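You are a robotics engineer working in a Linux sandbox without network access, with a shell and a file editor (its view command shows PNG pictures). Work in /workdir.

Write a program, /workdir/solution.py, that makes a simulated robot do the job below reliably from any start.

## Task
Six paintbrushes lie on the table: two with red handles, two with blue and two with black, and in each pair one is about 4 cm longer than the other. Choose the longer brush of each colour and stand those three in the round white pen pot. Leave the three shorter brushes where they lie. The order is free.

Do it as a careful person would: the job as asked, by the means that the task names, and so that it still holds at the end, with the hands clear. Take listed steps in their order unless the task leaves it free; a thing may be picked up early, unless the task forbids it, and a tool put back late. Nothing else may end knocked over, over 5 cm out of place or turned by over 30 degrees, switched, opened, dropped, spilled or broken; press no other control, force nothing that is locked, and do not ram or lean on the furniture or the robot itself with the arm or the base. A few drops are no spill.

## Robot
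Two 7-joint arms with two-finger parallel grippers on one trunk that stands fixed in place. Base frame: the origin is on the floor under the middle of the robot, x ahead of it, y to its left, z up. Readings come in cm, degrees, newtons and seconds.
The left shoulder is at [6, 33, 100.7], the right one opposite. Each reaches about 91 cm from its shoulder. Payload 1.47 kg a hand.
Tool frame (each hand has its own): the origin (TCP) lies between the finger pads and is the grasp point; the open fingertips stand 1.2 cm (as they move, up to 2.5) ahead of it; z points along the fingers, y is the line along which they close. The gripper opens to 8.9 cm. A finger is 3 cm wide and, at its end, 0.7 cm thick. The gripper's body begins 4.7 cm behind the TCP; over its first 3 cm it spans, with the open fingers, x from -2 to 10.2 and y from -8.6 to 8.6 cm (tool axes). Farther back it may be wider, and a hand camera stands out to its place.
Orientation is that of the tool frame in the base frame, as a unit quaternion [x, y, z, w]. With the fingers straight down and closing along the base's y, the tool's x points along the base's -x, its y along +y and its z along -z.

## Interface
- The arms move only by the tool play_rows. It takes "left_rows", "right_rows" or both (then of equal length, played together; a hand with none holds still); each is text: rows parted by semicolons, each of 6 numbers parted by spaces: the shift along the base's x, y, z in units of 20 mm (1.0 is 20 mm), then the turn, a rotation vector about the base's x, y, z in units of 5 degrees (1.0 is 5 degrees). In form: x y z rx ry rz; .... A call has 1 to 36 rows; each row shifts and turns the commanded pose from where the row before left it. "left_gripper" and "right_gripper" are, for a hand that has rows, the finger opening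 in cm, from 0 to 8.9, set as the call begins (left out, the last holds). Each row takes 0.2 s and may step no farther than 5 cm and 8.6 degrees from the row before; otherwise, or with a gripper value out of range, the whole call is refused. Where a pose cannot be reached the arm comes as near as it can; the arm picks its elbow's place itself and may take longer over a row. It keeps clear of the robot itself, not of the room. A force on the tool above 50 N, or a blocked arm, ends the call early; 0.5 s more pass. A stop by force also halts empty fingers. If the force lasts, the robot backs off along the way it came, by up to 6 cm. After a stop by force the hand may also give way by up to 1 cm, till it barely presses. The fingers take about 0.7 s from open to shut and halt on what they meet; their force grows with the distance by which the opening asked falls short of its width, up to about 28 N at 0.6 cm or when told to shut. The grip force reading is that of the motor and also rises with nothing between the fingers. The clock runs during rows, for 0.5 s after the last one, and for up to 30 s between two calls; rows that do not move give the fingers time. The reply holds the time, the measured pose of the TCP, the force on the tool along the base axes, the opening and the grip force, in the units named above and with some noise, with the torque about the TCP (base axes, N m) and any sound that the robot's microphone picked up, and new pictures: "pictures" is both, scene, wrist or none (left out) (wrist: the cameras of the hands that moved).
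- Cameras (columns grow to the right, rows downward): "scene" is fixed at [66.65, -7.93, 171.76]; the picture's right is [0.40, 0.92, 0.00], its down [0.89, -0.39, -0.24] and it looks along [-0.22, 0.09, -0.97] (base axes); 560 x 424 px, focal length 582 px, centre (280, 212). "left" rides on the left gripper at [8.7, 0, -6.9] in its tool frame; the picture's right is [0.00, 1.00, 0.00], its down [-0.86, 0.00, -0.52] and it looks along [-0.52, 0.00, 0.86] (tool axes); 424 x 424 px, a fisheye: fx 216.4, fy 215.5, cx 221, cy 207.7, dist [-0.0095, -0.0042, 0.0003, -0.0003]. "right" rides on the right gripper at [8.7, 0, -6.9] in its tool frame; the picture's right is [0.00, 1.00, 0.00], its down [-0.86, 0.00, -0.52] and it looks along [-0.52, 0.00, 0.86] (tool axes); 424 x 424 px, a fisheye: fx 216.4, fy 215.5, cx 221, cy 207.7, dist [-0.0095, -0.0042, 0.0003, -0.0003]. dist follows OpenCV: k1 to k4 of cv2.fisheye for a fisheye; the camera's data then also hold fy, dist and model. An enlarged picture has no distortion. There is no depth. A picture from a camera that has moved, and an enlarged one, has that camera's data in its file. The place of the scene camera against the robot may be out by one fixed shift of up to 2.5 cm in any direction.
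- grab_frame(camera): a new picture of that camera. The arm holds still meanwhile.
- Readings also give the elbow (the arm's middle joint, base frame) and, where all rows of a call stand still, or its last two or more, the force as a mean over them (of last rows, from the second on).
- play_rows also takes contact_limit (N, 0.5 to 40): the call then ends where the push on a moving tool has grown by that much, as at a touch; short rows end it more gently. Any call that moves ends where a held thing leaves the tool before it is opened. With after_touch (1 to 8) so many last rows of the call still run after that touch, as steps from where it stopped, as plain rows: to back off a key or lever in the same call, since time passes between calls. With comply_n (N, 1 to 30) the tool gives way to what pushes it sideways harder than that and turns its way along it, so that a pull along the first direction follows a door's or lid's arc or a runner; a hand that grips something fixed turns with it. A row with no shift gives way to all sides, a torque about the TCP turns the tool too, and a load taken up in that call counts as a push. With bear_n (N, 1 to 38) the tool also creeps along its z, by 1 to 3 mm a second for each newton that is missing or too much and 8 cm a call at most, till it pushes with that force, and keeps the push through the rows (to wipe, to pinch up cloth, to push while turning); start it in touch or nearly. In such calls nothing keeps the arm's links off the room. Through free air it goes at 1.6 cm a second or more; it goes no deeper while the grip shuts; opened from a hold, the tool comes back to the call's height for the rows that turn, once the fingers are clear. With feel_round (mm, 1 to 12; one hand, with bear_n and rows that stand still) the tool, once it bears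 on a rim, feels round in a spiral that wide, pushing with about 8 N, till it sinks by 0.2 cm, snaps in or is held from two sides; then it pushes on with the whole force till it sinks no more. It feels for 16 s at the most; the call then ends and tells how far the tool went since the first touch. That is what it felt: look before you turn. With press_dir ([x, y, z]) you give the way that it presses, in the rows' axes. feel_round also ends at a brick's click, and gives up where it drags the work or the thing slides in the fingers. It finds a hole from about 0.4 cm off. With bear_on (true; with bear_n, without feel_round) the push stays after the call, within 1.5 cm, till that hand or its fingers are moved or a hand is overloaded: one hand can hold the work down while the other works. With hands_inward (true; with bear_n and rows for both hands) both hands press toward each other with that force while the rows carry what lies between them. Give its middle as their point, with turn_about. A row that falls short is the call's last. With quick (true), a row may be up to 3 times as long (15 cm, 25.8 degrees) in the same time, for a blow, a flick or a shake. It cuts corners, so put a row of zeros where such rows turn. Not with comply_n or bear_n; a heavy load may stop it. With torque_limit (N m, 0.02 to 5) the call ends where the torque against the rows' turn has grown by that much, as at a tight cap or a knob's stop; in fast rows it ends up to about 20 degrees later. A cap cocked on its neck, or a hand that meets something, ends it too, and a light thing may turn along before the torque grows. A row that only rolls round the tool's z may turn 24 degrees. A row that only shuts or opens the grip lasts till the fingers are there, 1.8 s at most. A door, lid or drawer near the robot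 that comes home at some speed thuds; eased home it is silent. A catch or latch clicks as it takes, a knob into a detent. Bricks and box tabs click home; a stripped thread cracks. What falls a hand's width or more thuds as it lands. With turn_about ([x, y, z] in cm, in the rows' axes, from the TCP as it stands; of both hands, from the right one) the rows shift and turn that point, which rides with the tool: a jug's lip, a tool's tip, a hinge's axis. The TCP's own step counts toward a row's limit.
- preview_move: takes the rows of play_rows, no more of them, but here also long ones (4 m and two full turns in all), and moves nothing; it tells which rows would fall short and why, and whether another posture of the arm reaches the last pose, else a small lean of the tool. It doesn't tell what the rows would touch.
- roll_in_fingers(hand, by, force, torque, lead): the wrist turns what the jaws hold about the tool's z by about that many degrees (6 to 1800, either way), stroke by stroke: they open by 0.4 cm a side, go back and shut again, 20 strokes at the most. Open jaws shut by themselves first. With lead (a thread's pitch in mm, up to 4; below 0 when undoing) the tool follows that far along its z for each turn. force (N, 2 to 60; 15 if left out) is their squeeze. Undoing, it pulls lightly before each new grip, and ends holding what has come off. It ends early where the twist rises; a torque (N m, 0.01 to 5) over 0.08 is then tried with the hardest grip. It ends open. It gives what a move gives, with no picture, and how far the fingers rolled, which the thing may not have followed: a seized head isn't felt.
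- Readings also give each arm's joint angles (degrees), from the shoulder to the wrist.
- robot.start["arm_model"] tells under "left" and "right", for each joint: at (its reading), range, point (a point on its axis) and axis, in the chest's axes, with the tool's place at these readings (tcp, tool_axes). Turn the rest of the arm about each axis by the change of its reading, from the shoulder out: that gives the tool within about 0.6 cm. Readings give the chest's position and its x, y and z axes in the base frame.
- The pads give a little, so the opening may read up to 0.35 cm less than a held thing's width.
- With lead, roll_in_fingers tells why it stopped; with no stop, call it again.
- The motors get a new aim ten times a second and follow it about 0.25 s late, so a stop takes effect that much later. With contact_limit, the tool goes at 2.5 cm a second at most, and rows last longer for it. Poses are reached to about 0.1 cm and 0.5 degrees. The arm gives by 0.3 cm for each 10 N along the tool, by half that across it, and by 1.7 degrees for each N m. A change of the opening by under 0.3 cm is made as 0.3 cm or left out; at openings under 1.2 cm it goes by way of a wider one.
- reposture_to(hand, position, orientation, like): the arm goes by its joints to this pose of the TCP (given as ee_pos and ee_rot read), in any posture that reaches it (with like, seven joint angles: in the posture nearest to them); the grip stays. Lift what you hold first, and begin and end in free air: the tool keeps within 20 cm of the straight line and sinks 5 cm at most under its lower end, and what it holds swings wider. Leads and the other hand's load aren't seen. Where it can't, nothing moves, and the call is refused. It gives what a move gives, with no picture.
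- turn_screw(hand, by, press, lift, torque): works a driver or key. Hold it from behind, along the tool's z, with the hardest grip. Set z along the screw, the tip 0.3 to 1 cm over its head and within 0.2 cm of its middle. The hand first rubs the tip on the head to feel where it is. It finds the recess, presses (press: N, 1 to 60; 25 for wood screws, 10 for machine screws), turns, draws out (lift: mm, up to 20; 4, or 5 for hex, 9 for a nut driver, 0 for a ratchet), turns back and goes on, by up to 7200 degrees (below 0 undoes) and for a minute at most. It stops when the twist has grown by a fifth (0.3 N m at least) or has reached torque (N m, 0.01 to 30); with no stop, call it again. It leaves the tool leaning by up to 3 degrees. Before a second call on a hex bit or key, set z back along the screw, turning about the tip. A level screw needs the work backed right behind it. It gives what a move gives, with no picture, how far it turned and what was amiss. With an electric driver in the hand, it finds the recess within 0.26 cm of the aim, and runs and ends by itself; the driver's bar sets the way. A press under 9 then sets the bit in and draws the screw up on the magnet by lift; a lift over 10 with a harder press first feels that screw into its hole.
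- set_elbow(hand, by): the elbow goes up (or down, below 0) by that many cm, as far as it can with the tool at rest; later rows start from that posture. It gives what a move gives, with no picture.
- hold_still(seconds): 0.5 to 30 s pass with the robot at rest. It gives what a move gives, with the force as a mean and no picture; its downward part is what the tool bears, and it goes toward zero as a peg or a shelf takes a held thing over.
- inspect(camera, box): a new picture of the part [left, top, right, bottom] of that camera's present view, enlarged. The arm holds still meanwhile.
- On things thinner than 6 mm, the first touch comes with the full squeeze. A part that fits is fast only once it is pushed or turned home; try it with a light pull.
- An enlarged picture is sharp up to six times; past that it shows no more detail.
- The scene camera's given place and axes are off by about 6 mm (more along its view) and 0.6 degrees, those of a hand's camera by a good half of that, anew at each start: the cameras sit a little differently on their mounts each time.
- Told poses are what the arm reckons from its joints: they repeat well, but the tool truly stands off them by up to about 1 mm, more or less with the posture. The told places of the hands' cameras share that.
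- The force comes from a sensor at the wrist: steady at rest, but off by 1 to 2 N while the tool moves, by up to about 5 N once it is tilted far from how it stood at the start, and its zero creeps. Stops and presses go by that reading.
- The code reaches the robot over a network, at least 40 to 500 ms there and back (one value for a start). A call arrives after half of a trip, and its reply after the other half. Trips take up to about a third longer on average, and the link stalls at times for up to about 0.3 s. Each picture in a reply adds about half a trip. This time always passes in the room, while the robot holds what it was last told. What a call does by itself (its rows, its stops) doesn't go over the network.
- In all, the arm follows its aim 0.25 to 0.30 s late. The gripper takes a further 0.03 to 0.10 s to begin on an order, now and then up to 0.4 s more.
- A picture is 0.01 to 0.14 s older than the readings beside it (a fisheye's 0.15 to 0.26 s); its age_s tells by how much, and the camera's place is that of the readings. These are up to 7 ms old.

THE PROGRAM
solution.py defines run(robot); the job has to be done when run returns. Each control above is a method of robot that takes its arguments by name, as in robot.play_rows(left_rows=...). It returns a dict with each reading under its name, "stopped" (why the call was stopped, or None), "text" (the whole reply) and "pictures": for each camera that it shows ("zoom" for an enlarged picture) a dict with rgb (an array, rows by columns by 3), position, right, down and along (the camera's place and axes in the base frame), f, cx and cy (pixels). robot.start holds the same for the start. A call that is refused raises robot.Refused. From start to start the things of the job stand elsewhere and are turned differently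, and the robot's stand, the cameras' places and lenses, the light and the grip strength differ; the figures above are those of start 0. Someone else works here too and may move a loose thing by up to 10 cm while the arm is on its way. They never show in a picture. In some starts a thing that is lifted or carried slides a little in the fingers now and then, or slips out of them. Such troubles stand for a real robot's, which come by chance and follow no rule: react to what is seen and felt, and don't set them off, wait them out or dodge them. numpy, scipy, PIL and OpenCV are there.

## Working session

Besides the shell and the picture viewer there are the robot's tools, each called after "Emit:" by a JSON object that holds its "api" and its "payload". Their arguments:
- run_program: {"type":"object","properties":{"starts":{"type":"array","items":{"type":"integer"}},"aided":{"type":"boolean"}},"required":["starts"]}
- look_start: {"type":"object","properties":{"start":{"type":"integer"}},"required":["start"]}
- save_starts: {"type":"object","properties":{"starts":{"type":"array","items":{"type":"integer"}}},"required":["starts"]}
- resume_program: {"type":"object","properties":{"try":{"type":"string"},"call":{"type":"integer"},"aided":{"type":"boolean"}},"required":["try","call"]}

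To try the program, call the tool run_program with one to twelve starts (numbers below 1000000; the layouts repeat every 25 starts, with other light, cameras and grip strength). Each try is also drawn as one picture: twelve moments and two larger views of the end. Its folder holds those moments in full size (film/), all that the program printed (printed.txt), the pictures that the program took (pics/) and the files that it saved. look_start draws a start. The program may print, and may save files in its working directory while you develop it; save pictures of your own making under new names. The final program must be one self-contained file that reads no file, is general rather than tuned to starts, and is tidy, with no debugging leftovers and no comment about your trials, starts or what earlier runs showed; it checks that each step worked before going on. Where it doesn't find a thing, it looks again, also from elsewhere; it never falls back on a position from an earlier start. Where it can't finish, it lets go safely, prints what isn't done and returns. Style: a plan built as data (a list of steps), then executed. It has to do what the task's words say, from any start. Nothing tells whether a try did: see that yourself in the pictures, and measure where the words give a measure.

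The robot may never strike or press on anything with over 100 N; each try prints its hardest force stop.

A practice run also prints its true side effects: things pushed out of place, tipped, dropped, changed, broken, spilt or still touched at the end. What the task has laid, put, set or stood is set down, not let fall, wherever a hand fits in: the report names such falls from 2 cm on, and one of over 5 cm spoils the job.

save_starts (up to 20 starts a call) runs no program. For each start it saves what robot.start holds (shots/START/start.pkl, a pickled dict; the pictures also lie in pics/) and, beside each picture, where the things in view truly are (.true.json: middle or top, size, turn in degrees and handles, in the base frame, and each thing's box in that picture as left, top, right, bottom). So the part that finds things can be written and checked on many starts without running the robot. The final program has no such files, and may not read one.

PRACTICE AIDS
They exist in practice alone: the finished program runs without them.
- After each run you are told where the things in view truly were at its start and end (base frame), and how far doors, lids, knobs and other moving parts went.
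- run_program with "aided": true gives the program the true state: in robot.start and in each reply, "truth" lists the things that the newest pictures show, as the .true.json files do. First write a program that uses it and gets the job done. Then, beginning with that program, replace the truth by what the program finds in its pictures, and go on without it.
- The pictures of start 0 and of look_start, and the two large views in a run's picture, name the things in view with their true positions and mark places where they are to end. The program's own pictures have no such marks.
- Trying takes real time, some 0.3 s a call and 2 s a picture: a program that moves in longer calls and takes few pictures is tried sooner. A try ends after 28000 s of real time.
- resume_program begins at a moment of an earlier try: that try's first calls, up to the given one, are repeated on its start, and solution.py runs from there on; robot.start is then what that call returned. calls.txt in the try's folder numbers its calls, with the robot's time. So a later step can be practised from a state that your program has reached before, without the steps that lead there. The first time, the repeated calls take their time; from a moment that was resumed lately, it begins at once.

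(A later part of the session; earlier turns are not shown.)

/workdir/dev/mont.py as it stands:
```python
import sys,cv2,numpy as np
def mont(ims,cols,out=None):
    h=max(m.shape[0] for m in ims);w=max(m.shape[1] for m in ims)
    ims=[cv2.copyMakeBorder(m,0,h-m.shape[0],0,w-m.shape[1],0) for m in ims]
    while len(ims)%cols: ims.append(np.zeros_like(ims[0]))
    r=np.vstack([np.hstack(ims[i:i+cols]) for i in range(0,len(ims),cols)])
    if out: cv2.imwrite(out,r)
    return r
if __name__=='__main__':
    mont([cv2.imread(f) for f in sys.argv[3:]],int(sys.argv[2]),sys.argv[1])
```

View /tmp/m2.png

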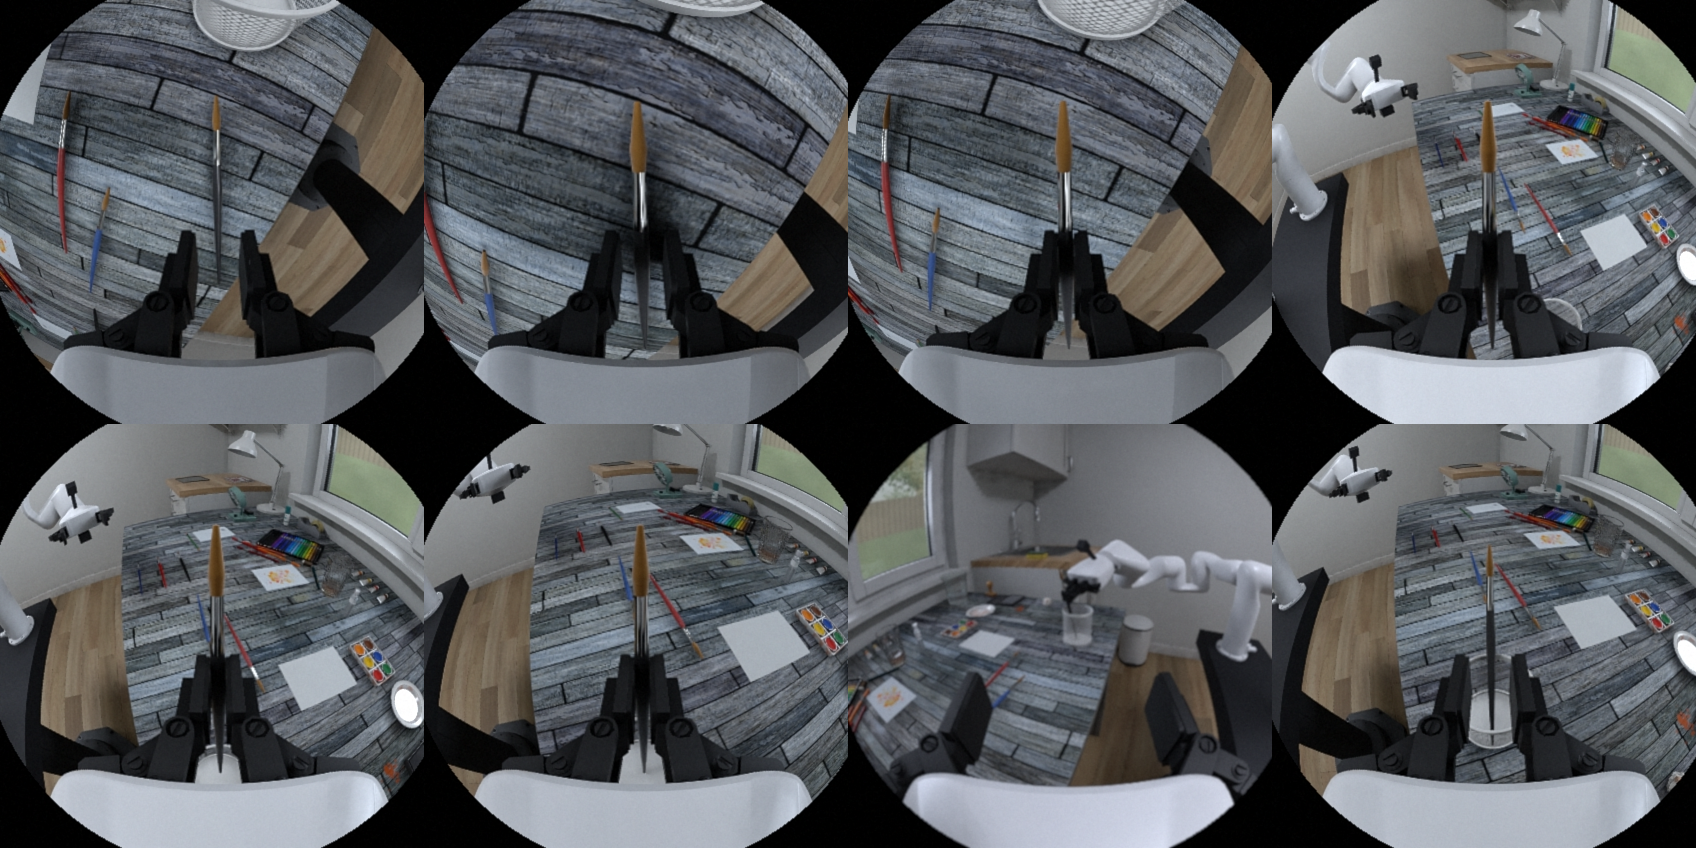

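```bash
cd /workdir; ls . dev runs; cat > dev/kin.py <<'EOF'
import numpy as np
from scipy.spatial.transform import Rotation as Rot
def spin(axis, angle):
    x,y,z=axis; K=np.array([[0,-z,y],[z,0,-x],[-y,x,0]])
    return np.eye(3)+np.sin(angle)*K+(1-np.cos(angle))*K@K
class Kin:
    def __init__(s,start,h):
        m=start['arm_model'][h]; C=np.array(start['chest axes'],float); o=np.array(start['chest position'],float)
        s.at=np.array(m['at']); s.lim=np.array(m['range']); s.pt=np.array(m['point'])@C+o; ax=np.array(m['axis'])@C
        s.ax=ax/np.linalg.norm(ax,axis=1)[:,None]; s.tcp=np.array(m['tcp'])@C+o; s.R=(np.array(m['tool_axes'])@C).T
    def fk(s,q):
        R=np.eye(3);t=np.zeros(3);P=[];A=[]
        for p,a,d in zip(s.pt,s.ax,np.radians(np.array(q)-s.at)):
            P.append(R@p+t);A.append(R@a)
            S=spin(a,d); t=t+R@(p-S@p); R=R@S
        return R@s.tcp+t,R@s.R,np.array(P),np.array(A)
EOF
python3 - <<'EOF'
import sys; sys.path.insert(0,'dev')
from kin import *
import pickle
np.set_printoptions(precision=2,suppress=True,linewidth=150)
d=pickle.load(open('shots/0/start.pkl','rb'))
for h in ('left','right'):
    k=Kin(d,h); p,R,P,A=k.fk(np.zeros(7)); print(h,p);print(R);print(np.c_[P,A])
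k=Kin(d,'right')
for q in ([166.5, -45.2, -128.1, 103.6, -44.0, 53.7, 126.6],[102.3, -98.5, -95.9, 126.7, -55.2, 28.1, -48.5]):
    p,R,P,A=k.fk(q); print(p,R[:,0],R[:,2],P[3],P[5])
EOF
python3 - <<'EOF'
th={}
for l in open('/workdir/runs/003_start0/printed.txt'):
    if l.startswith('[{'):
        for t in eval(l):
            if t['name']!='art brush': th[t['name'],tuple(t['centre'])]=t
for k,t in th.items(): print(k,t['size'],t['foot_top_z'])
EOF
```

```text
.:
dev
pics
runs
shots
solution.py
start0

dev:
base.py
mont.py

runs:
002_start0
003_start0
left [ -4.13  32.99 188.93]
[[-1.  0. -0.]
 [-0. -1.  0.]
 [-0.  0.  1.]]
[[  5.99  33.   100.7    0.     0.    -1.  ]
 [  5.99  33.   100.7   -0.     1.     0.  ]
 [  5.99  33.   130.     0.     0.    -1.  ]
 [ 11.24  33.   130.    -0.     1.    -0.  ]
 [  3.49  33.   164.25   0.    -0.    -1.  ]
 [  3.49  33.   164.25  -0.     1.    -0.  ]
 [ -4.12  33.   173.95   0.    -0.    -1.  ]]
right [ -4.12 -32.99 188.93]
[[-1. -0. -0.]
 [ 0. -1.  0.]
 [-0.  0.  1.]]
[[  5.99 -33.   100.7    0.     0.     1.  ]
 [  5.99 -33.   100.7   -0.     1.     0.  ]
 [  5.99 -33.   130.    -0.     0.     1.  ]
 [ 11.24 -33.01 130.    -0.     1.    -0.  ]
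 [  3.48 -33.   164.25  -0.     0.     1.  ]
 [  3.48 -33.   164.25   0.     1.    -0.  ]
 [ -4.12 -32.99 173.95  -0.     0.     1.  ]]
[54.4  -4.53 78.64] [ 0.37 -0.93  0.  ] [ 0. -0. -1.] [ 29.39 -34.37 119.05] [ 50.32 -10.98 103.31]
[ 59.18 -17.53  91.38] [0.11 0.31 0.95] [ 0.32  0.89 -0.33] [ 17.25 -60.12  95.83] [ 45.33 -39.07  94.68]
('pen pot', (58.2, -20.2, 80.9)) [8.0, 8.0, 9.8] [76.0, 85.8]
('blue paintbrush', (53.0, 36.8, 76.3)) [0.6, 0.6, 18.4] [75.8, 76.7]
('red paintbrush', (60.0, 36.8, 76.4)) [0.9, 0.9, 18.4] [75.8, 77.0]
('blank card', (83.5, -10.0, 76.0)) [10.5, 14.8, 0.0] [76.0, 76.0]
('black paintbrush', (67.0, 36.8, 76.5)) [1.2, 1.2, 18.4] [75.7, 77.4]
('orange paint pan', (96.5, -9.2, 76.6)) [3.1, 3.1, 0.9] [76.2, 77.1]
('paper ball', (78.0, -43.0, 77.5)) [4.4, 4.2, 3.0] [76.0, 79.0]
('red paint pan', (96.5, -16.8, 76.6)) [3.1, 3.1, 0.9] [76.2, 77.1]
('yellow paint pan', (96.5, -13.0, 76.6)) [3.1, 3.1, 0.9] [76.2, 77.1]
('paint tin', (98.5, -13.0, 76.6)) [11.8, 8.2, 1.2] [76.0, 77.2]
('green paint pan', (100.5, -16.8, 76.6)) [3.1, 3.1, 0.9] [76.2, 77.1]
('blue paint pan', (100.5, -13.0, 76.6)) [3.1, 3.1, 0.9] [76.2, 77.1]
('mixing dish', (100.0, -27.0, 76.9)) [12.0, 12.0, 1.7] [76.0, 77.7]
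```

```bash
cd /workdir; cat > dev/a_geom.py <<'EOF'
from dataclasses import dataclass, field, replace
from itertools import combinations

import cv2
import numpy as np
from scipy import ndimage
from scipy.optimize import least_squares
from scipy.spatial.transform import Rotation

HANDS = ("left", "right")
UP = np.array([0.0, 0.0, 1.0])


def unit(v):
    v = np.asarray(v, float)
    return v / np.linalg.norm(v, axis=-1, keepdims=True)


def wrap(degrees):
    return (degrees + 180.0) % 360.0 - 180.0


def bearing(v):
    return float(np.degrees(np.arctan2(v[1], v[0])))


def heading(degrees):
    a = np.radians(degrees)
    return np.stack([np.cos(a), np.sin(a), np.zeros_like(a)], axis=-1)


def spin(axis, degrees):
    """The matrix of a turn about a unit axis."""
    x, y, z = axis
    cross = np.array([[0.0, -z, y], [z, 0.0, -x], [-y, x, 0.0]])
    a = np.radians(degrees)
    return np.eye(3) + np.sin(a) * cross + (1.0 - np.cos(a)) * cross @ cross


def tool_axes(yaw, pitch=0.0):
    """Fingers down, the camera on the side of `yaw`; then the fingers raised that way by `pitch`."""
    return spin(UP, yaw) @ spin((0, 1, 0), -pitch) @ np.diag([1.0, -1.0, -1.0])


@dataclass
class Pose:
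    at: np.ndarray
    axes: np.ndarray

    def shifted(self, by):
        return Pose(self.at + by, self.axes)

    def to_base(self, points):
        return np.asarray(points) @ self.axes.T + self.at

    def to_local(self, points):
        return (np.asarray(points) - self.at) @ self.axes


class Chain:
    """The kinematics of one arm."""

    def __init__(self, start, hand):
        model = start["arm_model"][hand]
        chest = Pose(np.array(start["chest position"]), np.array(start["chest axes"]).T)
        self.zero = np.array(model["at"])
        self.limits = np.array(model["range"]).T + [[6.0], [-6.0]]
        self.limits[0, 3] = 28.0
        self.points = chest.to_base(model["point"])
        self.hinges = unit(model["axis"]) @ chest.axes.T
        self.tool = Pose(chest.to_base(model["tcp"]), chest.axes @ np.array(model["tool_axes"]).T)
        self.shoulder = self.points[0]
        self.sense = np.sign(self.hinges[0, 2])

    def forward(self, joints):
        turn, shift, points, hinges = np.eye(3), np.zeros(3), [], []
        for point, hinge, angle in zip(self.points, self.hinges, joints - self.zero):
            points.append(turn @ point + shift)
            hinges.append(turn @ hinge)
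            turn = turn @ spin(hinge, angle)
            shift = points[-1] - turn @ point
        return Pose(turn @ self.tool.at + shift, turn @ self.tool.axes), np.array(points), np.array(hinges)

    def solve(self, goal, seed):
        joints = np.clip(seed, *self.limits)
        for step in range(40):
            pose, points, hinges = self.forward(joints)
            miss = np.r_[(goal.at - pose.at) / 30.0, Rotation.from_matrix(goal.axes @ pose.axes.T).as_rotvec()]
            if step > 8 and np.abs(miss).max() < 1e-3:
                return joints
            jacobian = np.c_[np.cross(hinges, pose.at - points) / 30.0, hinges].T
            ease = -0.3 * np.radians(joints) * [0, 0, 1, 0, 0.3, 0, 0.1] * (step < 8)
            free = np.ones(7)
            for _ in range(2):
                j = jacobian * free
                change = ease * free + j.T @ np.linalg.solve(j @ j.T + 2e-3 * np.eye(6), miss - j @ ease)
                change = np.degrees(change) / max(1.0, np.abs(change).max() / 0.4)
                free = 1.0 * ((joints + change >= self.limits[0]) & (joints + change <= self.limits[1]) | (np.abs(joints - self.limits).min(axis=0) > 0.01))
            joints = np.clip(joints + change, *self.limits)
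        return None

    def posture(self, goal):
        """Joint angles for a pose, with the elbow up; None if it is out of reach."""
        azimuth = bearing(goal.at - self.shoulder)
        pitch = np.degrees(np.arccos(np.clip(-goal.axes[2, 2], -1, 1)))
        yaw = wrap(bearing(goal.axes[:, 1]) + 90.0 - azimuth)
        seed = np.array([self.sense * azimuth, 25.0, 0.0, 100.0, 0.0, 55.0 - pitch,
                         -self.sense * yaw * np.cos(np.radians(pitch))])
        return self.solve(goal, seed)
EOF
cat > dev/b_view.py <<'EOF'


class View:
    """A picture and the pose of its camera, corrected by the error of the camera's mount."""

    def __init__(self, picture, mount=np.zeros(6)):
        self.lens = picture
        self.rgb = np.asarray(picture["rgb"], np.float32)
        told = np.c_[picture["right"], picture["down"], picture["along"]]
        self.eye = Pose(picture["position"] + told @ mount[:3],
                        told @ Rotation.from_rotvec(mount[3:], degrees=True).as_matrix())

    def pixels(self, local):
        """Pixels of points given in the camera's axes."""
        lens = self.lens
        if lens.get("model") == "fisheye":
            radius = np.maximum(np.linalg.norm(local[..., :2], axis=-1, keepdims=True), 1e-9)
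            angle = np.arctan2(radius, local[..., 2:])
            flat = local[..., :2] / radius * angle * np.polyval([*lens["dist"][::-1], 1.0], np.minimum(angle, 1.5) ** 2)
        else:
            flat = local[..., :2] / np.maximum(local[..., 2:], 1e-3)
        return flat * [lens["f"], lens.get("fy", lens["f"])] + [lens["cx"], lens["cy"]]

    def box_around(self, points):
        """The box to enlarge for a picture of these points."""
        local = self.eye.to_local(points)
        flat = np.clip(local[:, :2] / np.maximum(local[:, 2:], 1.0), -1.6, 1.6)
        (x0, y0), (x1, y1) = flat.min(axis=0), flat.max(axis=0)
        a, b, c, d = self.pixels(np.array([[x0, y0, 1], [x1, y0, 1], [x1, y1, 1], [x0, y1, 1]]))
        box = np.array([max(a[0], d[0]), max(a[1], b[1]), min(b[0], c[0]), min(c[1], d[1])])
        height, width = self.rgb.shape[:2]
        return [int(v) for v in np.clip(box + [-1, -1, 2, 2], 0, [width, height] * 2)]
EOF
cat > dev/collect.py <<'EOF'

import pickle
def run(robot):
    ch={h:Chain(robot.start,h) for h in HANDS}; data={'start':robot.start['pictures']}; truth={}
    def note(r):
        for t in r.get('truth',[]): truth[t['name'],tuple(np.round(t['centre']))]=t
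        return r
    note(robot.start)
    def go(h,at,yaw,pitch):
        g=Pose(np.array(at,float),tool_axes(yaw,pitch)); q=ch[h].posture(g)
        r=robot.reposture_to(hand=h,position=list(g.at),orientation=list(Rotation.from_matrix(g.axes).as_quat()),like=list(q))
        print(h,r['time'],r['stopped'],np.round(q),np.round(np.array(r[h+'_joint angles'])-q),np.round(r[h+'_ee_pos']-g.at,2))
        return note(robot.grab_frame(camera=h))['pictures'][h]
    for h,y,s in (('left',24,1),('right',-14,-1)):
        raws=[go(h,(52,y-4*s,105),-75*s,0)]
        raws.append(go(h,(57,y,106),0,8)); v=View(raws[-1]); tiles=[]
        for x0,x1 in ((42,68),(64,90)):
            for y0,y1 in ((y-32,y+1),(y-1,y+32)):
                tiles.append(note(robot.inspect(camera=h,box=v.box_around(np.array([[a,b,76] for a in (x0,x1) for b in (y0,y1)]))))['pictures']['zoom'])
        raws.append(go(h,(46,30*s,112),-55*s if s>0 else 35,55)); 
        pot=[t for t in truth.values() if t['name']=='pen pot'][0]['centre']
        pz=robot.inspect(camera=h,box=View(raws[-1]).box_around(np.array([[pot[0]+a,pot[1]+b,c] for a in (-9,9) for b in (-9,9) for c in (76,95)])))['pictures']['zoom']
        data[h]=dict(raws=raws,tiles=tiles,pot=pz)
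    data['truth']=list(truth.values())
    pickle.dump(data,open('data.pkl','wb'))
EOF
cat dev/a_geom.py dev/b_view.py dev/collect.py > solution.py
python3 - <<'EOF'
import sys,pickle,time; sys.path.insert(0,'/workdir')
from solution import *
np.set_printoptions(precision=0,suppress=True,linewidth=150)
d=pickle.load(open('shots/0/start.pkl','rb'))
for h in HANDS:
    c=Chain(d,h); s=1 if h=='left' else -1
    for at,yaw,pitch in [((52,20*s,105),-75*s,0),((57,24*s,106),0,8),((46,30*s,112),-55*s,55),((71,1.5*s,78.6),-91,0),((71,1.5*s,78.6),150*s,0),((50,0,78.6),143*s,0),((60,20*s,91.4),-14*s,71),((60,20*s,102),-54*s,71),((60,20*s,102),30*s,71),((70,-25*s,102),-42*s,71)]:
        t=time.time(); print(h,at,yaw,pitch,c.posture(Pose(np.array(at,float),tool_axes(yaw,pitch))),round(time.time()-t,3))
EOF
```

```text
left (52, 20, 105) -75 0 [ 16.  -0.   0. 104.  -0.  77. -59.] 0.003
left (57, 24, 106) 0 8 [ 11.   1.  -0. 103.  -2.  69.  11.] 0.003
left (46, 30, 112) -55 55 [ -44.  -33.   16.  136.   65.   80. -100.] 0.003
left (71, 1.5, 78.6) -91 0 [ 26.  73.   1.  32.  -1.  75. -65.] 0.003
left (71, 1.5, 78.6) 150 0 [ 34.  75. -28.  31.  28.  77. 169.] 0.003
left (50, 0, 78.6) 143 0 [ 57.  31. -22. 109.  16.  43. 169.] 0.002
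left (60, 20, 91.4) -14 71 [ 13.  25.   0. 147.  -1. -63.   0.] 0.002
left (60, 20, 102) -54 71 [-44.  28.  35. 116. -95. -48.  44.] 0.002
left (60, 20, 102) 30 71 [ 71.  30. -36. 111. 101. -49. -48.] 0.002
left (70, -25, 102) -42 71 [ 43.  55.  -0.  65.   0. -11.   0.] 0.002
right (52, -20, 105) 75 0 [ 16.  -0.   0. 104.   0.  77. -59.] 0.002
right (57, -24, 106) 0 8 [ 11.   1.  -0. 103.  -2.  69.  11.] 0.002
right (46, -30, 112) 55 55 [ -44.  -33.   16.  136.   65.   80. -100.] 0.002
right (71, -1.5, 78.6) -91 0 [ 26.  73.  -2.  32.   2.  75. 116.] 0.002
right (71, -1.5, 78.6) -150 0 [ 34.  75. -28.  31.  28.  77. 169.] 0.003
right (50, 0, 78.6) -143 0 [ 57.  31. -22. 109.  16.  43. 169.] 0.002
right (60, -20, 91.4) 14 71 [ 13.  25.   0. 147.  -1. -63.   0.] 0.002
right (60, -20, 102) 54 71 [-44.  28.  35. 116. -95. -48.  44.] 0.003
right (60, -20, 102) -30 71 [ 71.  30. -36. 111. 101. -49. -48.] 0.003
right (70, 25, 102) 42 71 [ 43.  55.  -1.  65.   0. -11.   0.] 0.003
```

Emit:
{"api": "run_program", "payload": {"starts": [0], "aided": true}}

```text
start 0: the program ran to its end; ended at 18 s after 22 calls; force stops 0; side effects: none; picture: runs/004_start0/film.png
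truly, at the start (base frame, cm): art brush middle [71.0, 2.2, 76.5], turned -91.0 degrees; pen pot middle [58.2, -20.2, 80.9], turned -166.0 degrees; art brush middle [65.9, 10.7, 76.5], turned -98.0 degrees; art brush middle [53.1, -1.5, 76.5], turned -68.0 degrees; blue paintbrush middle [53.0, 36.8, 76.3], turned 0.0 degrees
truly, at the end (base frame, cm): art brush middle [71.0, 2.2, 76.5], turned -91.0 degrees; pen pot middle [58.2, -20.2, 80.9], turned -166.0 degrees; art brush middle [65.9, 10.7, 76.5], turned -98.0 degrees; art brush middle [53.1, -1.5, 76.5], turned -68.0 degrees; blue paintbrush middle [53.0, 36.8, 76.3], turned 0.0 degrees; red paintbrush middle [60.0, 36.8, 76.4], turned 0.0 degrees; black paintbrush middle [67.0, 36.8, 76.5], turned 0.0 degrees
left 2.4 None [ 16.  -0.   0. 104.  -0.  77. -59.] [ 6.  0. -6. -0.  0.  0. -0.] [0.01 0.04 0.  ]
left 4.8 None [ 11.   1.  -0. 103.  -2.  69.  11.] [ 8. -0. -8.  0. -0. -0.  0.] [ 0.01  0.07 -0.03]
left 8.5 None [ -44.  -33.   16.  136.   65.   80. -100.] [ 1.  0. -1.  0. -0. -1.  0.] [-0.01  0.   -0.06]
right 11.3 None [ 26.   7.   0.  95.  -0.  78. -48.] [ 1. -0. -1.  0.  0. -0. -0.] [ 0.05 -0.04  0.01]
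right 13.7 None [22.  7. -1. 96. -3. 70. 22.] [ 5. -0. -5.  0.  0. -0. -0.] [-0.05  0.01 -0.01]
right 17.2 None [-20. -44.   7. 147.  61.  51. -78.] [ 0. -0. -0.  0.  0. -0. -0.] [-0.06 -0.03  0.02]
```

```bash
cd /workdir; sed -i '/print(h,r/d' dev/collect.py; cat dev/a_geom.py dev/b_view.py dev/collect.py > solution.py; ls runs/004_start0
```

```text
calls.txt
data.pkl
film
film.png
pics
printed.txt
solution.py
```

Emit:
{"api": "run_program", "payload": {"starts": [1,2,3,4,5,6,7,9,10,11,13,14], "aided": true}}

```text
start 1: the program ran to its end; ended at 17 s after 22 calls; force stops 0; side effects: none; picture: runs/005_start1/film.png
truly, at the start (base frame, cm): art brush middle [77.1, 28.9, 76.5], turned 84.0 degrees; pen pot middle [62.5, -19.5, 80.9], turned -76.0 degrees; art brush middle [54.0, 30.8, 76.5], turned -90.0 degrees; art brush middle [59.0, 15.0, 76.5], turned -90.0 degrees; blue paintbrush middle [58.0, 36.8, 76.3], turned 0.0 degrees; red paintbrush middle [65.0, 36.8, 76.4], turned 0.0 degrees
truly, at the end (base frame, cm): art brush middle [77.1, 28.9, 76.5], turned 84.0 degrees; pen pot middle [62.5, -19.5, 80.9], turned -76.0 degrees; art brush middle [54.0, 30.8, 76.5], turned -90.0 degrees; art brush middle [59.0, 15.0, 76.5], turned -90.0 degrees; blue paintbrush middle [58.0, 36.8, 76.3], turned 0.0 degrees; red paintbrush middle [65.0, 36.8, 76.4], turned 0.0 degrees; black paintbrush middle [72.0, 36.8, 76.5], turned 0.0 degrees

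start 2: the program ran to its end; ended at 20 s after 22 calls; force stops 0; side effects: none; picture: runs/005_start2/film.png
truly, at the start (base frame, cm): art brush middle [76.2, 20.3, 76.5], turned -85.0 degrees; pen pot middle [58.9, -13.8, 80.9], turned 24.0 degrees; art brush middle [67.0, 9.3, 76.5], turned -95.0 degrees; art brush middle [60.4, 4.5, 76.5], turned 86.0 degrees; blue paintbrush middle [58.0, 36.8, 76.3], turned 0.0 degrees; red paintbrush middle [65.0, 36.8, 76.4], turned 0.0 degrees
truly, at the end (base frame, cm): art brush middle [76.2, 20.3, 76.5], turned -85.0 degrees; pen pot middle [58.9, -13.8, 80.9], turned 24.0 degrees; art brush middle [67.0, 9.3, 76.5], turned -95.0 degrees; art brush middle [60.4, 4.5, 76.5], turned 86.0 degrees; blue paintbrush middle [58.0, 36.8, 76.3], turned 0.0 degrees; red paintbrush middle [65.0, 36.8, 76.4], turned 0.0 degrees; black paintbrush middle [72.0, 36.8, 76.5], turned 0.0 degrees

start 3: the program ran to its end; ended at 20 s after 22 calls; force stops 0; side effects: none; picture: runs/005_start3/film.png
truly, at the start (base frame, cm): art brush middle [58.3, -6.2, 76.5], turned -100.0 degrees; pen pot middle [64.6, -34.6, 80.9], turned -24.0 degrees; art brush middle [70.9, 9.1, 76.5], turned 91.0 degrees; art brush middle [53.7, 3.1, 76.5], turned -92.0 degrees
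truly, at the end (base frame, cm): art brush middle [58.3, -6.2, 76.5], turned -100.0 degrees; pen pot middle [64.6, -34.6, 80.9], turned -24.0 degrees; art brush middle [70.9, 9.1, 76.5], turned 91.0 degrees; art brush middle [53.7, 3.1, 76.5], turned -92.0 degrees; blue paintbrush middle [53.0, 31.8, 76.3], turned 0.0 degrees; red paintbrush middle [60.0, 31.8, 76.4], turned 0.0 degrees; black paintbrush middle [67.0, 31.8, 76.5], turned 0.0 degrees

start 4: the program ran to its end; ended at 18 s after 22 calls; force stops 0; side effects: none; picture: runs/005_start4/film.png
truly, at the start (base frame, cm): art brush middle [71.7, 11.2, 76.5], turned -61.0 degrees; pen pot middle [57.2, -15.1, 80.9], turned 153.0 degrees; art brush middle [61.0, 15.0, 76.5], turned -90.0 degrees; art brush middle [52.8, 8.3, 76.5], turned 58.0 degrees
truly, at the end (base frame, cm): art brush middle [71.7, 11.2, 76.5], turned -61.0 degrees; pen pot middle [57.2, -15.1, 80.9], turned 153.0 degrees; art brush middle [61.0, 15.0, 76.5], turned -90.0 degrees; art brush middle [52.8, 8.3, 76.5], turned 58.0 degrees; blue paintbrush middle [53.0, 36.8, 76.3], turned 0.0 degrees; red paintbrush middle [60.0, 36.8, 76.4], turned 0.0 degrees; black paintbrush middle [67.0, 36.8, 76.5], turned 0.0 degrees

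start 5: the program ran to its end; ended at 19 s after 22 calls; force stops 0; side effects: none; picture: runs/005_start5/film.png
truly, at the start (base frame, cm): art brush middle [66.1, -5.9, 76.5], turned -169.0 degrees; pen pot middle [71.2, -23.1, 80.9], turned -169.0 degrees; art brush middle [66.0, 10.0, 76.5], turned -90.0 degrees; art brush middle [58.3, 9.2, 76.5], turned 118.0 degrees; blue paintbrush middle [58.0, 31.8, 76.3], turned 0.0 degrees
truly, at the end (base frame, cm): art brush middle [66.1, -5.9, 76.5], turned -169.0 degrees; pen pot middle [71.2, -23.1, 80.9], turned -169.0 degrees; art brush middle [66.0, 10.0, 76.5], turned -90.0 degrees; art brush middle [58.3, 9.2, 76.5], turned 118.0 degrees; blue paintbrush middle [58.0, 31.8, 76.3], turned 0.0 degrees; red paintbrush middle [65.0, 31.8, 76.4], turned 0.0 degrees; black paintbrush middle [72.0, 31.8, 76.5], turned 0.0 degrees

start 6: the program ran to its end; ended at 25 s after 22 calls; force stops 0; side effects: none; picture: runs/005_start6/film.png
truly, at the start (base frame, cm): art brush middle [70.2, 12.0, 76.5], turned 99.0 degrees; pen pot middle [65.7, -30.1, 80.9], turned 56.0 degrees; art brush middle [66.0, 15.0, 76.5], turned -90.0 degrees; art brush middle [57.3, 14.5, 76.5], turned -79.0 degrees
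truly, at the end (base frame, cm): art brush middle [70.2, 12.0, 76.5], turned 99.0 degrees; pen pot middle [65.7, -30.1, 80.9], turned 56.0 degrees; art brush middle [66.0, 15.0, 76.5], turned -90.0 degrees; art brush middle [57.3, 14.5, 76.5], turned -79.0 degrees; blue paintbrush middle [58.0, 36.8, 76.3], turned 0.0 degrees; red paintbrush middle [65.0, 36.8, 76.4], turned 0.0 degrees; black paintbrush middle [72.0, 36.8, 76.5], turned 0.0 degrees

start 7: the program ran to its end; ended at 18 s after 22 calls; force stops 0; side effects: none; picture: runs/005_start7/film.png
truly, at the start (base frame, cm): art brush middle [71.5, 9.0, 76.5], turned 93.0 degrees; pen pot middle [64.1, -25.9, 80.9], turned -111.0 degrees; art brush middle [66.6, 7.7, 76.5], turned 96.0 degrees; art brush middle [56.2, 3.9, 76.5], turned 72.0 degrees; blue paintbrush middle [53.0, 31.8, 76.3], turned 0.0 degrees
truly, at the end (base frame, cm): art brush middle [71.5, 9.0, 76.5], turned 93.0 degrees; pen pot middle [64.1, -25.9, 80.9], turned -111.0 degrees; art brush middle [66.6, 7.7, 76.5], turned 96.0 degrees; art brush middle [56.2, 3.9, 76.5], turned 72.0 degrees; blue paintbrush middle [53.0, 31.8, 76.3], turned 0.0 degrees; red paintbrush middle [60.0, 31.8, 76.4], turned 0.0 degrees; black paintbrush middle [67.0, 31.8, 76.5], turned 0.0 degrees

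start 9: the program ran to its end; ended at 18 s after 22 calls; force stops 0; side effects: none; picture: runs/005_start9/film.png
truly, at the start (base frame, cm): art brush middle [76.2, 24.4, 76.5], turned -26.0 degrees; pen pot middle [66.1, -26.6, 80.9], turned -70.0 degrees; art brush middle [61.6, 17.1, 76.5], turned 97.0 degrees; art brush middle [62.7, 0.2, 76.5], turned -165.0 degrees
truly, at the end (base frame, cm): art brush middle [76.2, 24.4, 76.5], turned -26.0 degrees; pen pot middle [66.1, -26.6, 80.9], turned -70.0 degrees; art brush middle [61.6, 17.1, 76.5], turned 97.0 degrees; art brush middle [62.7, 0.2, 76.5], turned -165.0 degrees; blue paintbrush middle [58.0, 41.8, 76.3], turned 0.0 degrees; red paintbrush middle [65.0, 41.8, 76.4], turned 0.0 degrees

start 10: the program ran to its end; ended at 22 s after 22 calls; force stops 0; side effects: none; picture: runs/005_start10/film.png
truly, at the start (base frame, cm): art brush middle [71.7, 9.7, 76.5], turned 62.0 degrees; pen pot middle [66.9, -8.3, 80.9], turned 121.0 degrees; art brush middle [61.0, 10.0, 76.5], turned -90.0 degrees; art brush middle [55.0, 4.7, 76.5], turned -96.0 degrees
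truly, at the end (base frame, cm): art brush middle [71.7, 9.7, 76.5], turned 62.0 degrees; pen pot middle [66.9, -8.3, 80.9], turned 121.0 degrees; art brush middle [61.0, 10.0, 76.5], turned -90.0 degrees; art brush middle [55.0, 4.7, 76.5], turned -96.0 degrees; blue paintbrush middle [53.0, 31.8, 76.3], turned 0.0 degrees; red paintbrush middle [60.0, 31.8, 76.4], turned 0.0 degrees; black paintbrush middle [67.0, 31.8, 76.5], turned 0.0 degrees

start 11: the program ran to its end; ended at 27 s after 22 calls; force stops 0; side effects: none; picture: runs/005_start11/film.png
truly, at the start (base frame, cm): art brush middle [47.8, 14.9, 76.5], turned 90.0 degrees; pen pot middle [58.4, -13.2, 80.9], turned -149.0 degrees; art brush middle [73.0, 13.7, 76.5], turned -140.0 degrees; art brush middle [54.0, 10.0, 76.5], turned -90.0 degrees; blue paintbrush middle [53.0, 31.8, 76.3], turned 0.0 degrees; red paintbrush middle [60.0, 31.8, 76.4], turned 0.0 degrees; black paintbrush middle [67.0, 31.8, 76.5], turned 0.0 degrees
truly, at the end (base frame, cm): art brush middle [47.8, 14.9, 76.5], turned 90.0 degrees; pen pot middle [58.4, -13.2, 80.9], turned -149.0 degrees; art brush middle [73.0, 13.7, 76.5], turned -140.0 degrees; art brush middle [54.0, 10.0, 76.5], turned -90.0 degrees; blue paintbrush middle [53.0, 31.8, 76.3], turned 0.0 degrees; red paintbrush middle [60.0, 31.8, 76.4], turned 0.0 degrees; black paintbrush middle [67.0, 31.8, 76.5], turned 0.0 degrees

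start 13: the program ran to its end; ended at 17 s after 22 calls; force stops 0; side effects: none; picture: runs/005_start13/film.png
truly, at the start (base frame, cm): art brush middle [72.7, 5.6, 76.5], turned -109.0 degrees; pen pot middle [56.7, -19.9, 80.9], turned -116.0 degrees; art brush middle [58.0, 8.1, 76.5], turned 75.0 degrees; art brush middle [51.4, 5.6, 76.5], turned -96.0 degrees; blue paintbrush middle [53.0, 31.8, 76.3], turned 0.0 degrees
truly, at the end (base frame, cm): art brush middle [72.7, 5.6, 76.5], turned -109.0 degrees; pen pot middle [56.7, -19.9, 80.9], turned -116.0 degrees; art brush middle [58.0, 8.1, 76.5], turned 75.0 degrees; art brush middle [51.4, 5.6, 76.5], turned -96.0 degrees; blue paintbrush middle [53.0, 31.8, 76.3], turned 0.0 degrees; red paintbrush middle [60.0, 31.8, 76.4], turned 0.0 degrees; black paintbrush middle [67.0, 31.8, 76.5], turned 0.0 degrees

start 14: the program ran to its end; ended at 18 s after 22 calls; force stops 0; side effects: none; picture: runs/005_start14/film.png
truly, at the start (base frame, cm): art brush middle [73.0, 20.0, 76.5], turned -90.0 degrees; pen pot middle [64.6, -10.1, 80.9], turned 17.0 degrees; art brush middle [58.3, 15.9, 76.5], turned -67.0 degrees; art brush middle [62.5, 2.2, 76.5], turned -174.0 degrees
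truly, at the end (base frame, cm): art brush middle [73.0, 20.0, 76.5], turned -90.0 degrees; pen pot middle [64.6, -10.1, 80.9], turned 17.0 degrees; art brush middle [58.3, 15.9, 76.5], turned -67.0 degrees; art brush middle [62.5, 2.2, 76.5], turned -174.0 degrees; blue paintbrush middle [58.0, 41.8, 76.3], turned 0.0 degrees; red paintbrush middle [65.0, 41.8, 76.4], turned 0.0 degrees
```

```bash
cd /workdir; mkdir -p data; cp runs/004_start0/data.pkl data/0.pkl; for s in 1 2 3 4 5 6 7 9 10 11 13 14; do cp runs/005_start$s/data.pkl data/$s.pkl; done
cat > dev/b_view.py <<'EOF'


class View:
    """A picture of a hand's camera, placed with regard to the error of the camera's mount."""

    def __init__(self, picture, mount):
        self.lens = picture
        self.rgb = np.asarray(picture["rgb"], np.float32)
        self.eye = self.place(picture, mount)

    @staticmethod
    def place(picture, mount):
        told = np.c_[picture["right"], picture["down"], picture["along"]]
        return Pose(picture["position"] + told @ mount[:3],
                    told @ Rotation.from_rotvec(mount[3:], degrees=True).as_matrix())

    def pixels(self, local):
        """Pixels of points given in the camera's axes."""
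        lens = self.lens
        if lens.get("model") == "fisheye":
            radius = np.maximum(np.linalg.norm(local[..., :2], axis=-1, keepdims=True), 1e-9)
            angle = np.minimum(np.arctan2(radius, local[..., 2:]), 1.6)
            flat = local[..., :2] / radius * angle * np.polyval([*lens["dist"][::-1], 1.0], angle ** 2)
        else:
            flat = local[..., :2] / np.maximum(local[..., 2:], 1e-2)
        return flat * [lens["f"], lens.get("fy", lens["f"])] + [lens["cx"], lens["cy"]]

    def sample(self, points):
        """Colours at a grid of points, and which of them are in the picture and not behind the hand."""
        local = self.eye.to_local(points)
        pixels = self.pixels(local).astype(np.float32)
        height, width = self.rgb.shape[:2]
        seen = ((pixels > 0.5) & (pixels < [width - 1.5, height - 1.5])).all(axis=-1)
        seen &= (local[..., 1] < 0.06 * local[..., 2]) & (unit(local)[..., 2] > 0.56)
        return cv2.remap(self.rgb, pixels, None, cv2.INTER_LINEAR), seen

    def box_around(self, points):
        """The box to enlarge for a picture of these points."""
        local = self.eye.to_local(points)
        flat = np.clip(local[:, :2] / np.maximum(local[:, 2:], 1.0), -1.5, 1.5)
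        (x0, y0), (x1, y1) = flat.min(axis=0), flat.max(axis=0)
        a, b, c, d = self.pixels(np.array([[x0, y0, 1], [x1, y0, 1], [x1, y1, 1], [x0, y1, 1]]))
        box = np.array([max(a[0], d[0]), max(a[1], b[1]), min(b[0], c[0]), min(c[1], d[1])])
        height, width = self.rgb.shape[:2]
        return [int(v) for v in np.clip(box + [-1, -1, 2, 2], 0, [width, height] * 2)]


def level_grid(area, z, step):
    (x0, x1), (y0, y1) = area
    x, y = np.meshgrid(np.arange(x0, x1, step), np.arange(y0, y1, step), indexing="ij")
    return np.stack([x, y, np.full_like(x, z)], axis=-1)


def calibrate(pictures, area, guess):
    """The height of the table and the mount error of each camera, from marks seen in several pictures."""
    sift, marks = cv2.SIFT_create(1500, contrastThreshold=0.015), []
    grid = level_grid(area, guess, 0.15)
    for hand, picture in pictures:
        view = View(picture, np.zeros(6))
        rgb, seen = view.sample(grid)
        grey = rgb.mean(axis=-1)
        grey = np.clip(grey * 100.0 / np.median(grey[seen]), 0, 255).astype(np.uint8)
        spots, codes = sift.detectAndCompute(grey, ndimage.binary_erosion(seen, iterations=8).astype(np.uint8))
        points = grid[0, 0] + 0.15 * np.array([[spot.pt[1] - 0.25, spot.pt[0] - 0.25, 0.0] for spot in spots])
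        marks.append((view.eye.to_local(points), codes))
    pairs = []
    for i, j in combinations(range(len(marks)), 2):
        good = [a for a, b in cv2.BFMatcher().knnMatch(marks[i][1], marks[j][1], 2) if a.distance < 0.75 * b.distance]
        pairs.append((i, j, marks[i][0][[m.queryIdx for m in good]], marks[j][0][[m.trainIdx for m in good]]))

    def gaps(z, mounts):
        eyes = [View.place(picture, mounts[HANDS.index(hand)]) for hand, picture in pictures]

        def landing(eye, rays):
            rays = rays @ eye.axes.T
            return eye.at[:2] + rays[:, :2] * (z - eye.at[2]) / rays[:, 2:]

        return np.concatenate([landing(eyes[i], a) - landing(eyes[j], b) for i, j, a, b in pairs])

    def agree(z, mounts, within):
        return np.linalg.norm(gaps(z, mounts), axis=1) < within

    mounts = np.zeros((2, 6))
    z = max(np.arange(guess - 15, guess + 15, 0.25), key=lambda level: agree(level, mounts, 1.0).sum())
    for within in (2.0, 0.3):
        keep = agree(z, mounts, within)
        fit = least_squares(lambda p: np.r_[gaps(p[0], p[1:].reshape(2, 6))[keep].ravel() / 0.15, p[1:] / 0.3],
                            np.r_[z, mounts.ravel()], loss="soft_l1")
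        z, mounts = fit.x[0], fit.x[1:].reshape(2, 6)
    return z, dict(zip(HANDS, mounts)), keep.sum(), len(keep), np.sqrt((gaps(z, mounts)[keep]**2).mean()), [len(p[2]) for p in pairs]
EOF
cat dev/a_geom.py dev/b_view.py > dev/lib.py
cat > dev/t_cal.py <<'EOF'
import sys,pickle,time,glob; sys.path.insert(0,'/workdir/dev')
from lib import *
np.set_printoptions(precision=2,suppress=True,linewidth=200)
out={}
for s in sorted(int(f[5:-4]) for f in glob.glob('data/[0-9]*.pkl')):
    d=pickle.load(open(f'data/{s}.pkl','rb')); t=time.time()
    r=calibrate([(h,p) for h in HANDS for p in d[h]['raws']],((40,95),(-50,60)),73)
    print(s,round(r[0],2),r[1]['left'],r[1]['right'],r[2],r[3],round(r[4],3),round(time.time()-t,1), r[5] if s<2 else '')
    out[s]=r[:2]
pickle.dump(out,open('data/cal.pkl','wb'))
EOF
python3 dev/t_cal.py
python3 - <<'EOF'
import sys,pickle; sys.path.insert(0,'/workdir/dev')
from lib import *
from mont import mont
cal=pickle.load(open('data/cal.pkl','rb')); ims=[]
for s,h in ((0,'left'),(1,'left'),(14,'right'),(11,'left')):
    d=pickle.load(open(f'data/{s}.pkl','rb')); z,m=cal[s]; y=24 if h=='left' else -14
    g=level_grid(((42,90),(y-34,y+34)),z+.45,0.1); o=np.zeros(g.shape,np.float32)
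    for t in d[h]['tiles']:
        c,v=View(t,m[h]).sample(g); o[v]=c[v]
    ims.append(np.clip(o[...,::-1]*1.3,0,255).astype(np.uint8))
mont(ims,2,'/tmp/m3.png')
EOF
```

```text
0 76.05 [ 0.07 -0.2   0.35 -0.22 -0.12 -0.1 ] [0.21 0.23 0.5  0.04 0.03 0.28] 1793 2194 0.101 1.0 [363, 119, 78, 154, 122, 171, 106, 175, 139, 47, 55, 118, 259, 132, 156]
1 76.19 [ 0.14  0.14 -0.07 -0.07  0.23 -0.49] [ 0.1   0.66  0.06  0.44 -0.14 -0.25] 1909 2418 0.101 1.0 [339, 118, 170, 145, 85, 140, 168, 205, 106, 79, 120, 142, 301, 131, 169]
2 76.13 [-0.66  0.13  0.06 -0.51  0.15  0.08] [ 0.35  0.22  0.44  0.18  0.41 -0.53] 1403 1804 0.093 1.0 
3 76.14 [-0.19 -0.18 -0.4  -0.17  0.02 -0.18] [-0.11 -0.14  0.11 -0.31  0.07 -0.17] 2280 2788 0.093 0.9 
4 76.13 [ 0.07 -0.16  0.01 -0.4  -0.12  0.66] [ 0.17  0.24  0.46  0.25  0.19 -0.07] 2002 2436 0.094 0.8 
5 76.2 [-0.11 -0.33  0.82 -0.2   0.22 -0.56] [ 0.05  0.03 -0.63 -0.14 -0.08 -0.06] 1852 2265 0.096 1.0 
6 76.19 [ 0.12  0.26 -0.52 -0.14  0.07  0.07] [ 0.17  0.1   0.47 -0.    0.13  0.05] 2032 2440 0.089 0.9 
7 76.22 [-0.03  0.34 -0.01 -0.52  0.11  0.47] [-0.5  -0.25  0.69 -0.53 -0.31  0.5 ] 1473 1935 0.109 1.0 
9 76.12 [-0.29 -0.11  0.01  0.04  0.37  0.13] [-0.05 -0.07  0.63 -0.18 -0.04 -0.18] 1649 2014 0.085 0.9 
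10 76.11 [ 0.14  0.19  0.31 -0.29  0.04  0.06] [-0.   -0.06  1.02 -0.28 -0.34 -0.02] 1696 2091 0.094 0.9 
11 76.19 [-0.01 -0.02  0.48  0.28  0.19  0.12] [-0.09 -0.23 -0.42 -0.34  0.34 -0.08] 1987 2379 0.097 1.0 
13 76.05 [ 0.24  0.27 -0.77 -0.05  0.34 -0.21] [-0.01 -0.18 -0.75  0.33 -0.   -0.08] 1806 2263 0.094 1.0 
14 76.1 [-0.02  0.19  0.16 -0.69 -0.19 -0.01] [ 0.43  0.2  -0.02  0.16  0.29 -0.03] 1336 1686 0.1 0.9 
```

View /tmp/m3.png

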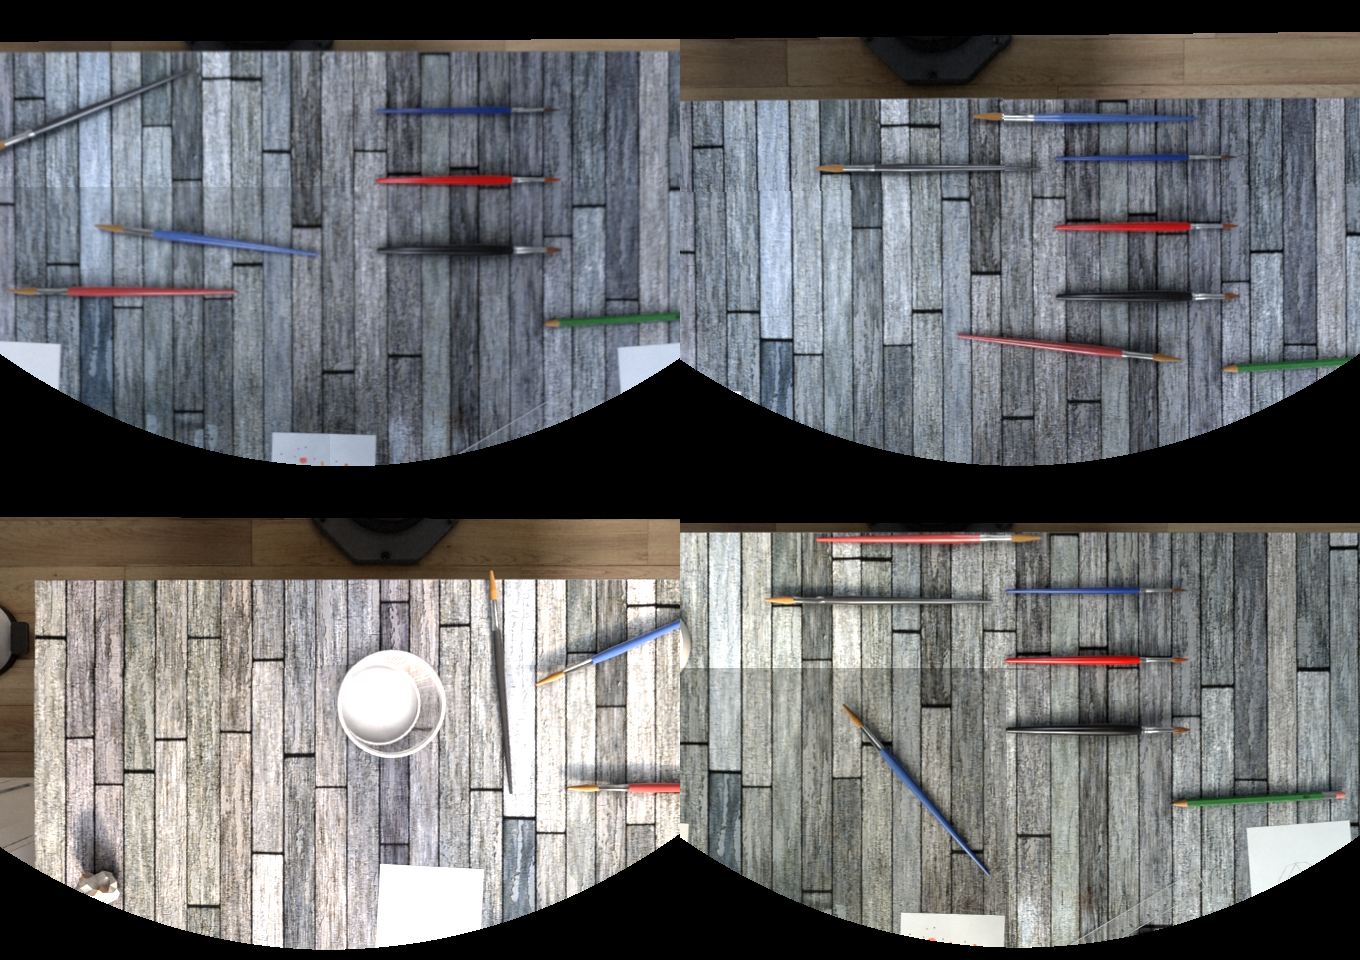

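```bash
cd /workdir; sed 's/+ \[lens\["cx"\], lens\["cy"\]\]/+ [lens["cx"], lens["cy"]] - 0.5/' dev/b_view.py > /tmp/b.py; cat dev/a_geom.py /tmp/b.py > dev/lib.py; python3 dev/t_cal.py | awk '{print $1,$2,$(NF-1)}' | tail -11 | tr '\n' ';'
cat dev/a_geom.py dev/b_view.py > dev/lib.py; python3 dev/t_cal.py >/dev/null
python3 - <<'EOF'
import sys,pickle; sys.path.insert(0,'/workdir/dev')
from lib import *
from mont import mont
np.set_printoptions(precision=2,suppress=True,linewidth=200)
cal=pickle.load(open('data/cal.pkl','rb')); ims=[]; st={}
print()
for s in cal:
    d=pickle.load(open(f'data/{s}.pkl','rb')); z,m=cal[s]; row={}
    for t in d['truth']:
        if 'brush' not in t['name']: continue
        c=np.array(t['centre']); c[2]=z+.45; long=t['name']=='art brush'
        if c[0]>85: continue
        e=heading(t['yaw'] if long else 90.); L=22.5 if long else 18.4; tip=c+e*L/2; n=np.cross(UP,e)
        h='left' if c[1]>5 else 'right'
        g=tip-np.arange(-1,26,.05)[None,:,None]*e+np.arange(-1.5,1.501,.05)[:,None,None]*n; o=np.zeros(g.shape,np.float32)
        for tl in d[h]['tiles']:
            v=View(tl,m[h]); cc,ok=v.sample(level_grid(((52,90),(-40,60)),z,.3)); med=np.median(cc[ok],axis=0)
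            cc,ok=v.sample(g); o[ok]=cc[ok]/med
        f=lambda a,b:(lambda k:np.r_[np.log(k[0]/k[1]),np.log(k[1]/k[2]),k.mean()])(o[28:33,int((a+1)*20):int((b+1)*20)].reshape(-1,3).mean(0)+0.1)
        hc=f(8,13); col='red' if hc[0]>.25 else 'blue' if hc[1]<-.2 else 'black'
        st.setdefault((col,long),[]).append(np.r_[f(.8,2.2) if long else f(.5,1.1),hc])
        row[col,long]=np.clip(o[...,::-1]*120,0,255).astype(np.uint8)
    ims+=[row.get(k,row['red',True]*0) for k in (('black',True),('black',False),('blue',False))]
for k,v in st.items(): print(k,np.min(v,0),np.max(v,0))
mont(ims,3,'/tmp/m4.png')
EOF
```

```text
2 76.14 0.096;3 76.13 0.096;4 76.14 0.094;5 76.22 0.096;6 76.2 0.088;7 76.24 0.109;9 76.12 0.087;10 76.11 0.095;11 76.2 0.097;13 76.04 0.095;14 76.12 0.1;
('red', True) [ 0.11  0.12  0.69  0.37 -0.    0.86] [0.33 0.56 1.19 0.88 0.05 1.39]
('blue', True) [ 0.13  0.13  0.54 -0.31 -0.47  0.76] [ 0.32  0.48  1.25 -0.09 -0.22  1.47]
('black', True) [ 0.15  0.19  0.7  -0.01 -0.05  0.51] [0.35 0.59 1.19 0.04 0.03 1.04]
('blue', False) [-0.01 -0.01  0.54 -0.4  -0.66  0.68] [ 0.26  0.22  1.12 -0.15 -0.37  1.15]
('red', False) [ 0.   -0.01  0.6   0.91  0.04  0.65] [0.6  0.44 1.11 1.63 0.1  1.39]
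('black', False) [ 0.02 -0.01  0.57 -0.01 -0.04  0.29] [0.42 0.46 1.01 0.03 0.03 0.94]
```

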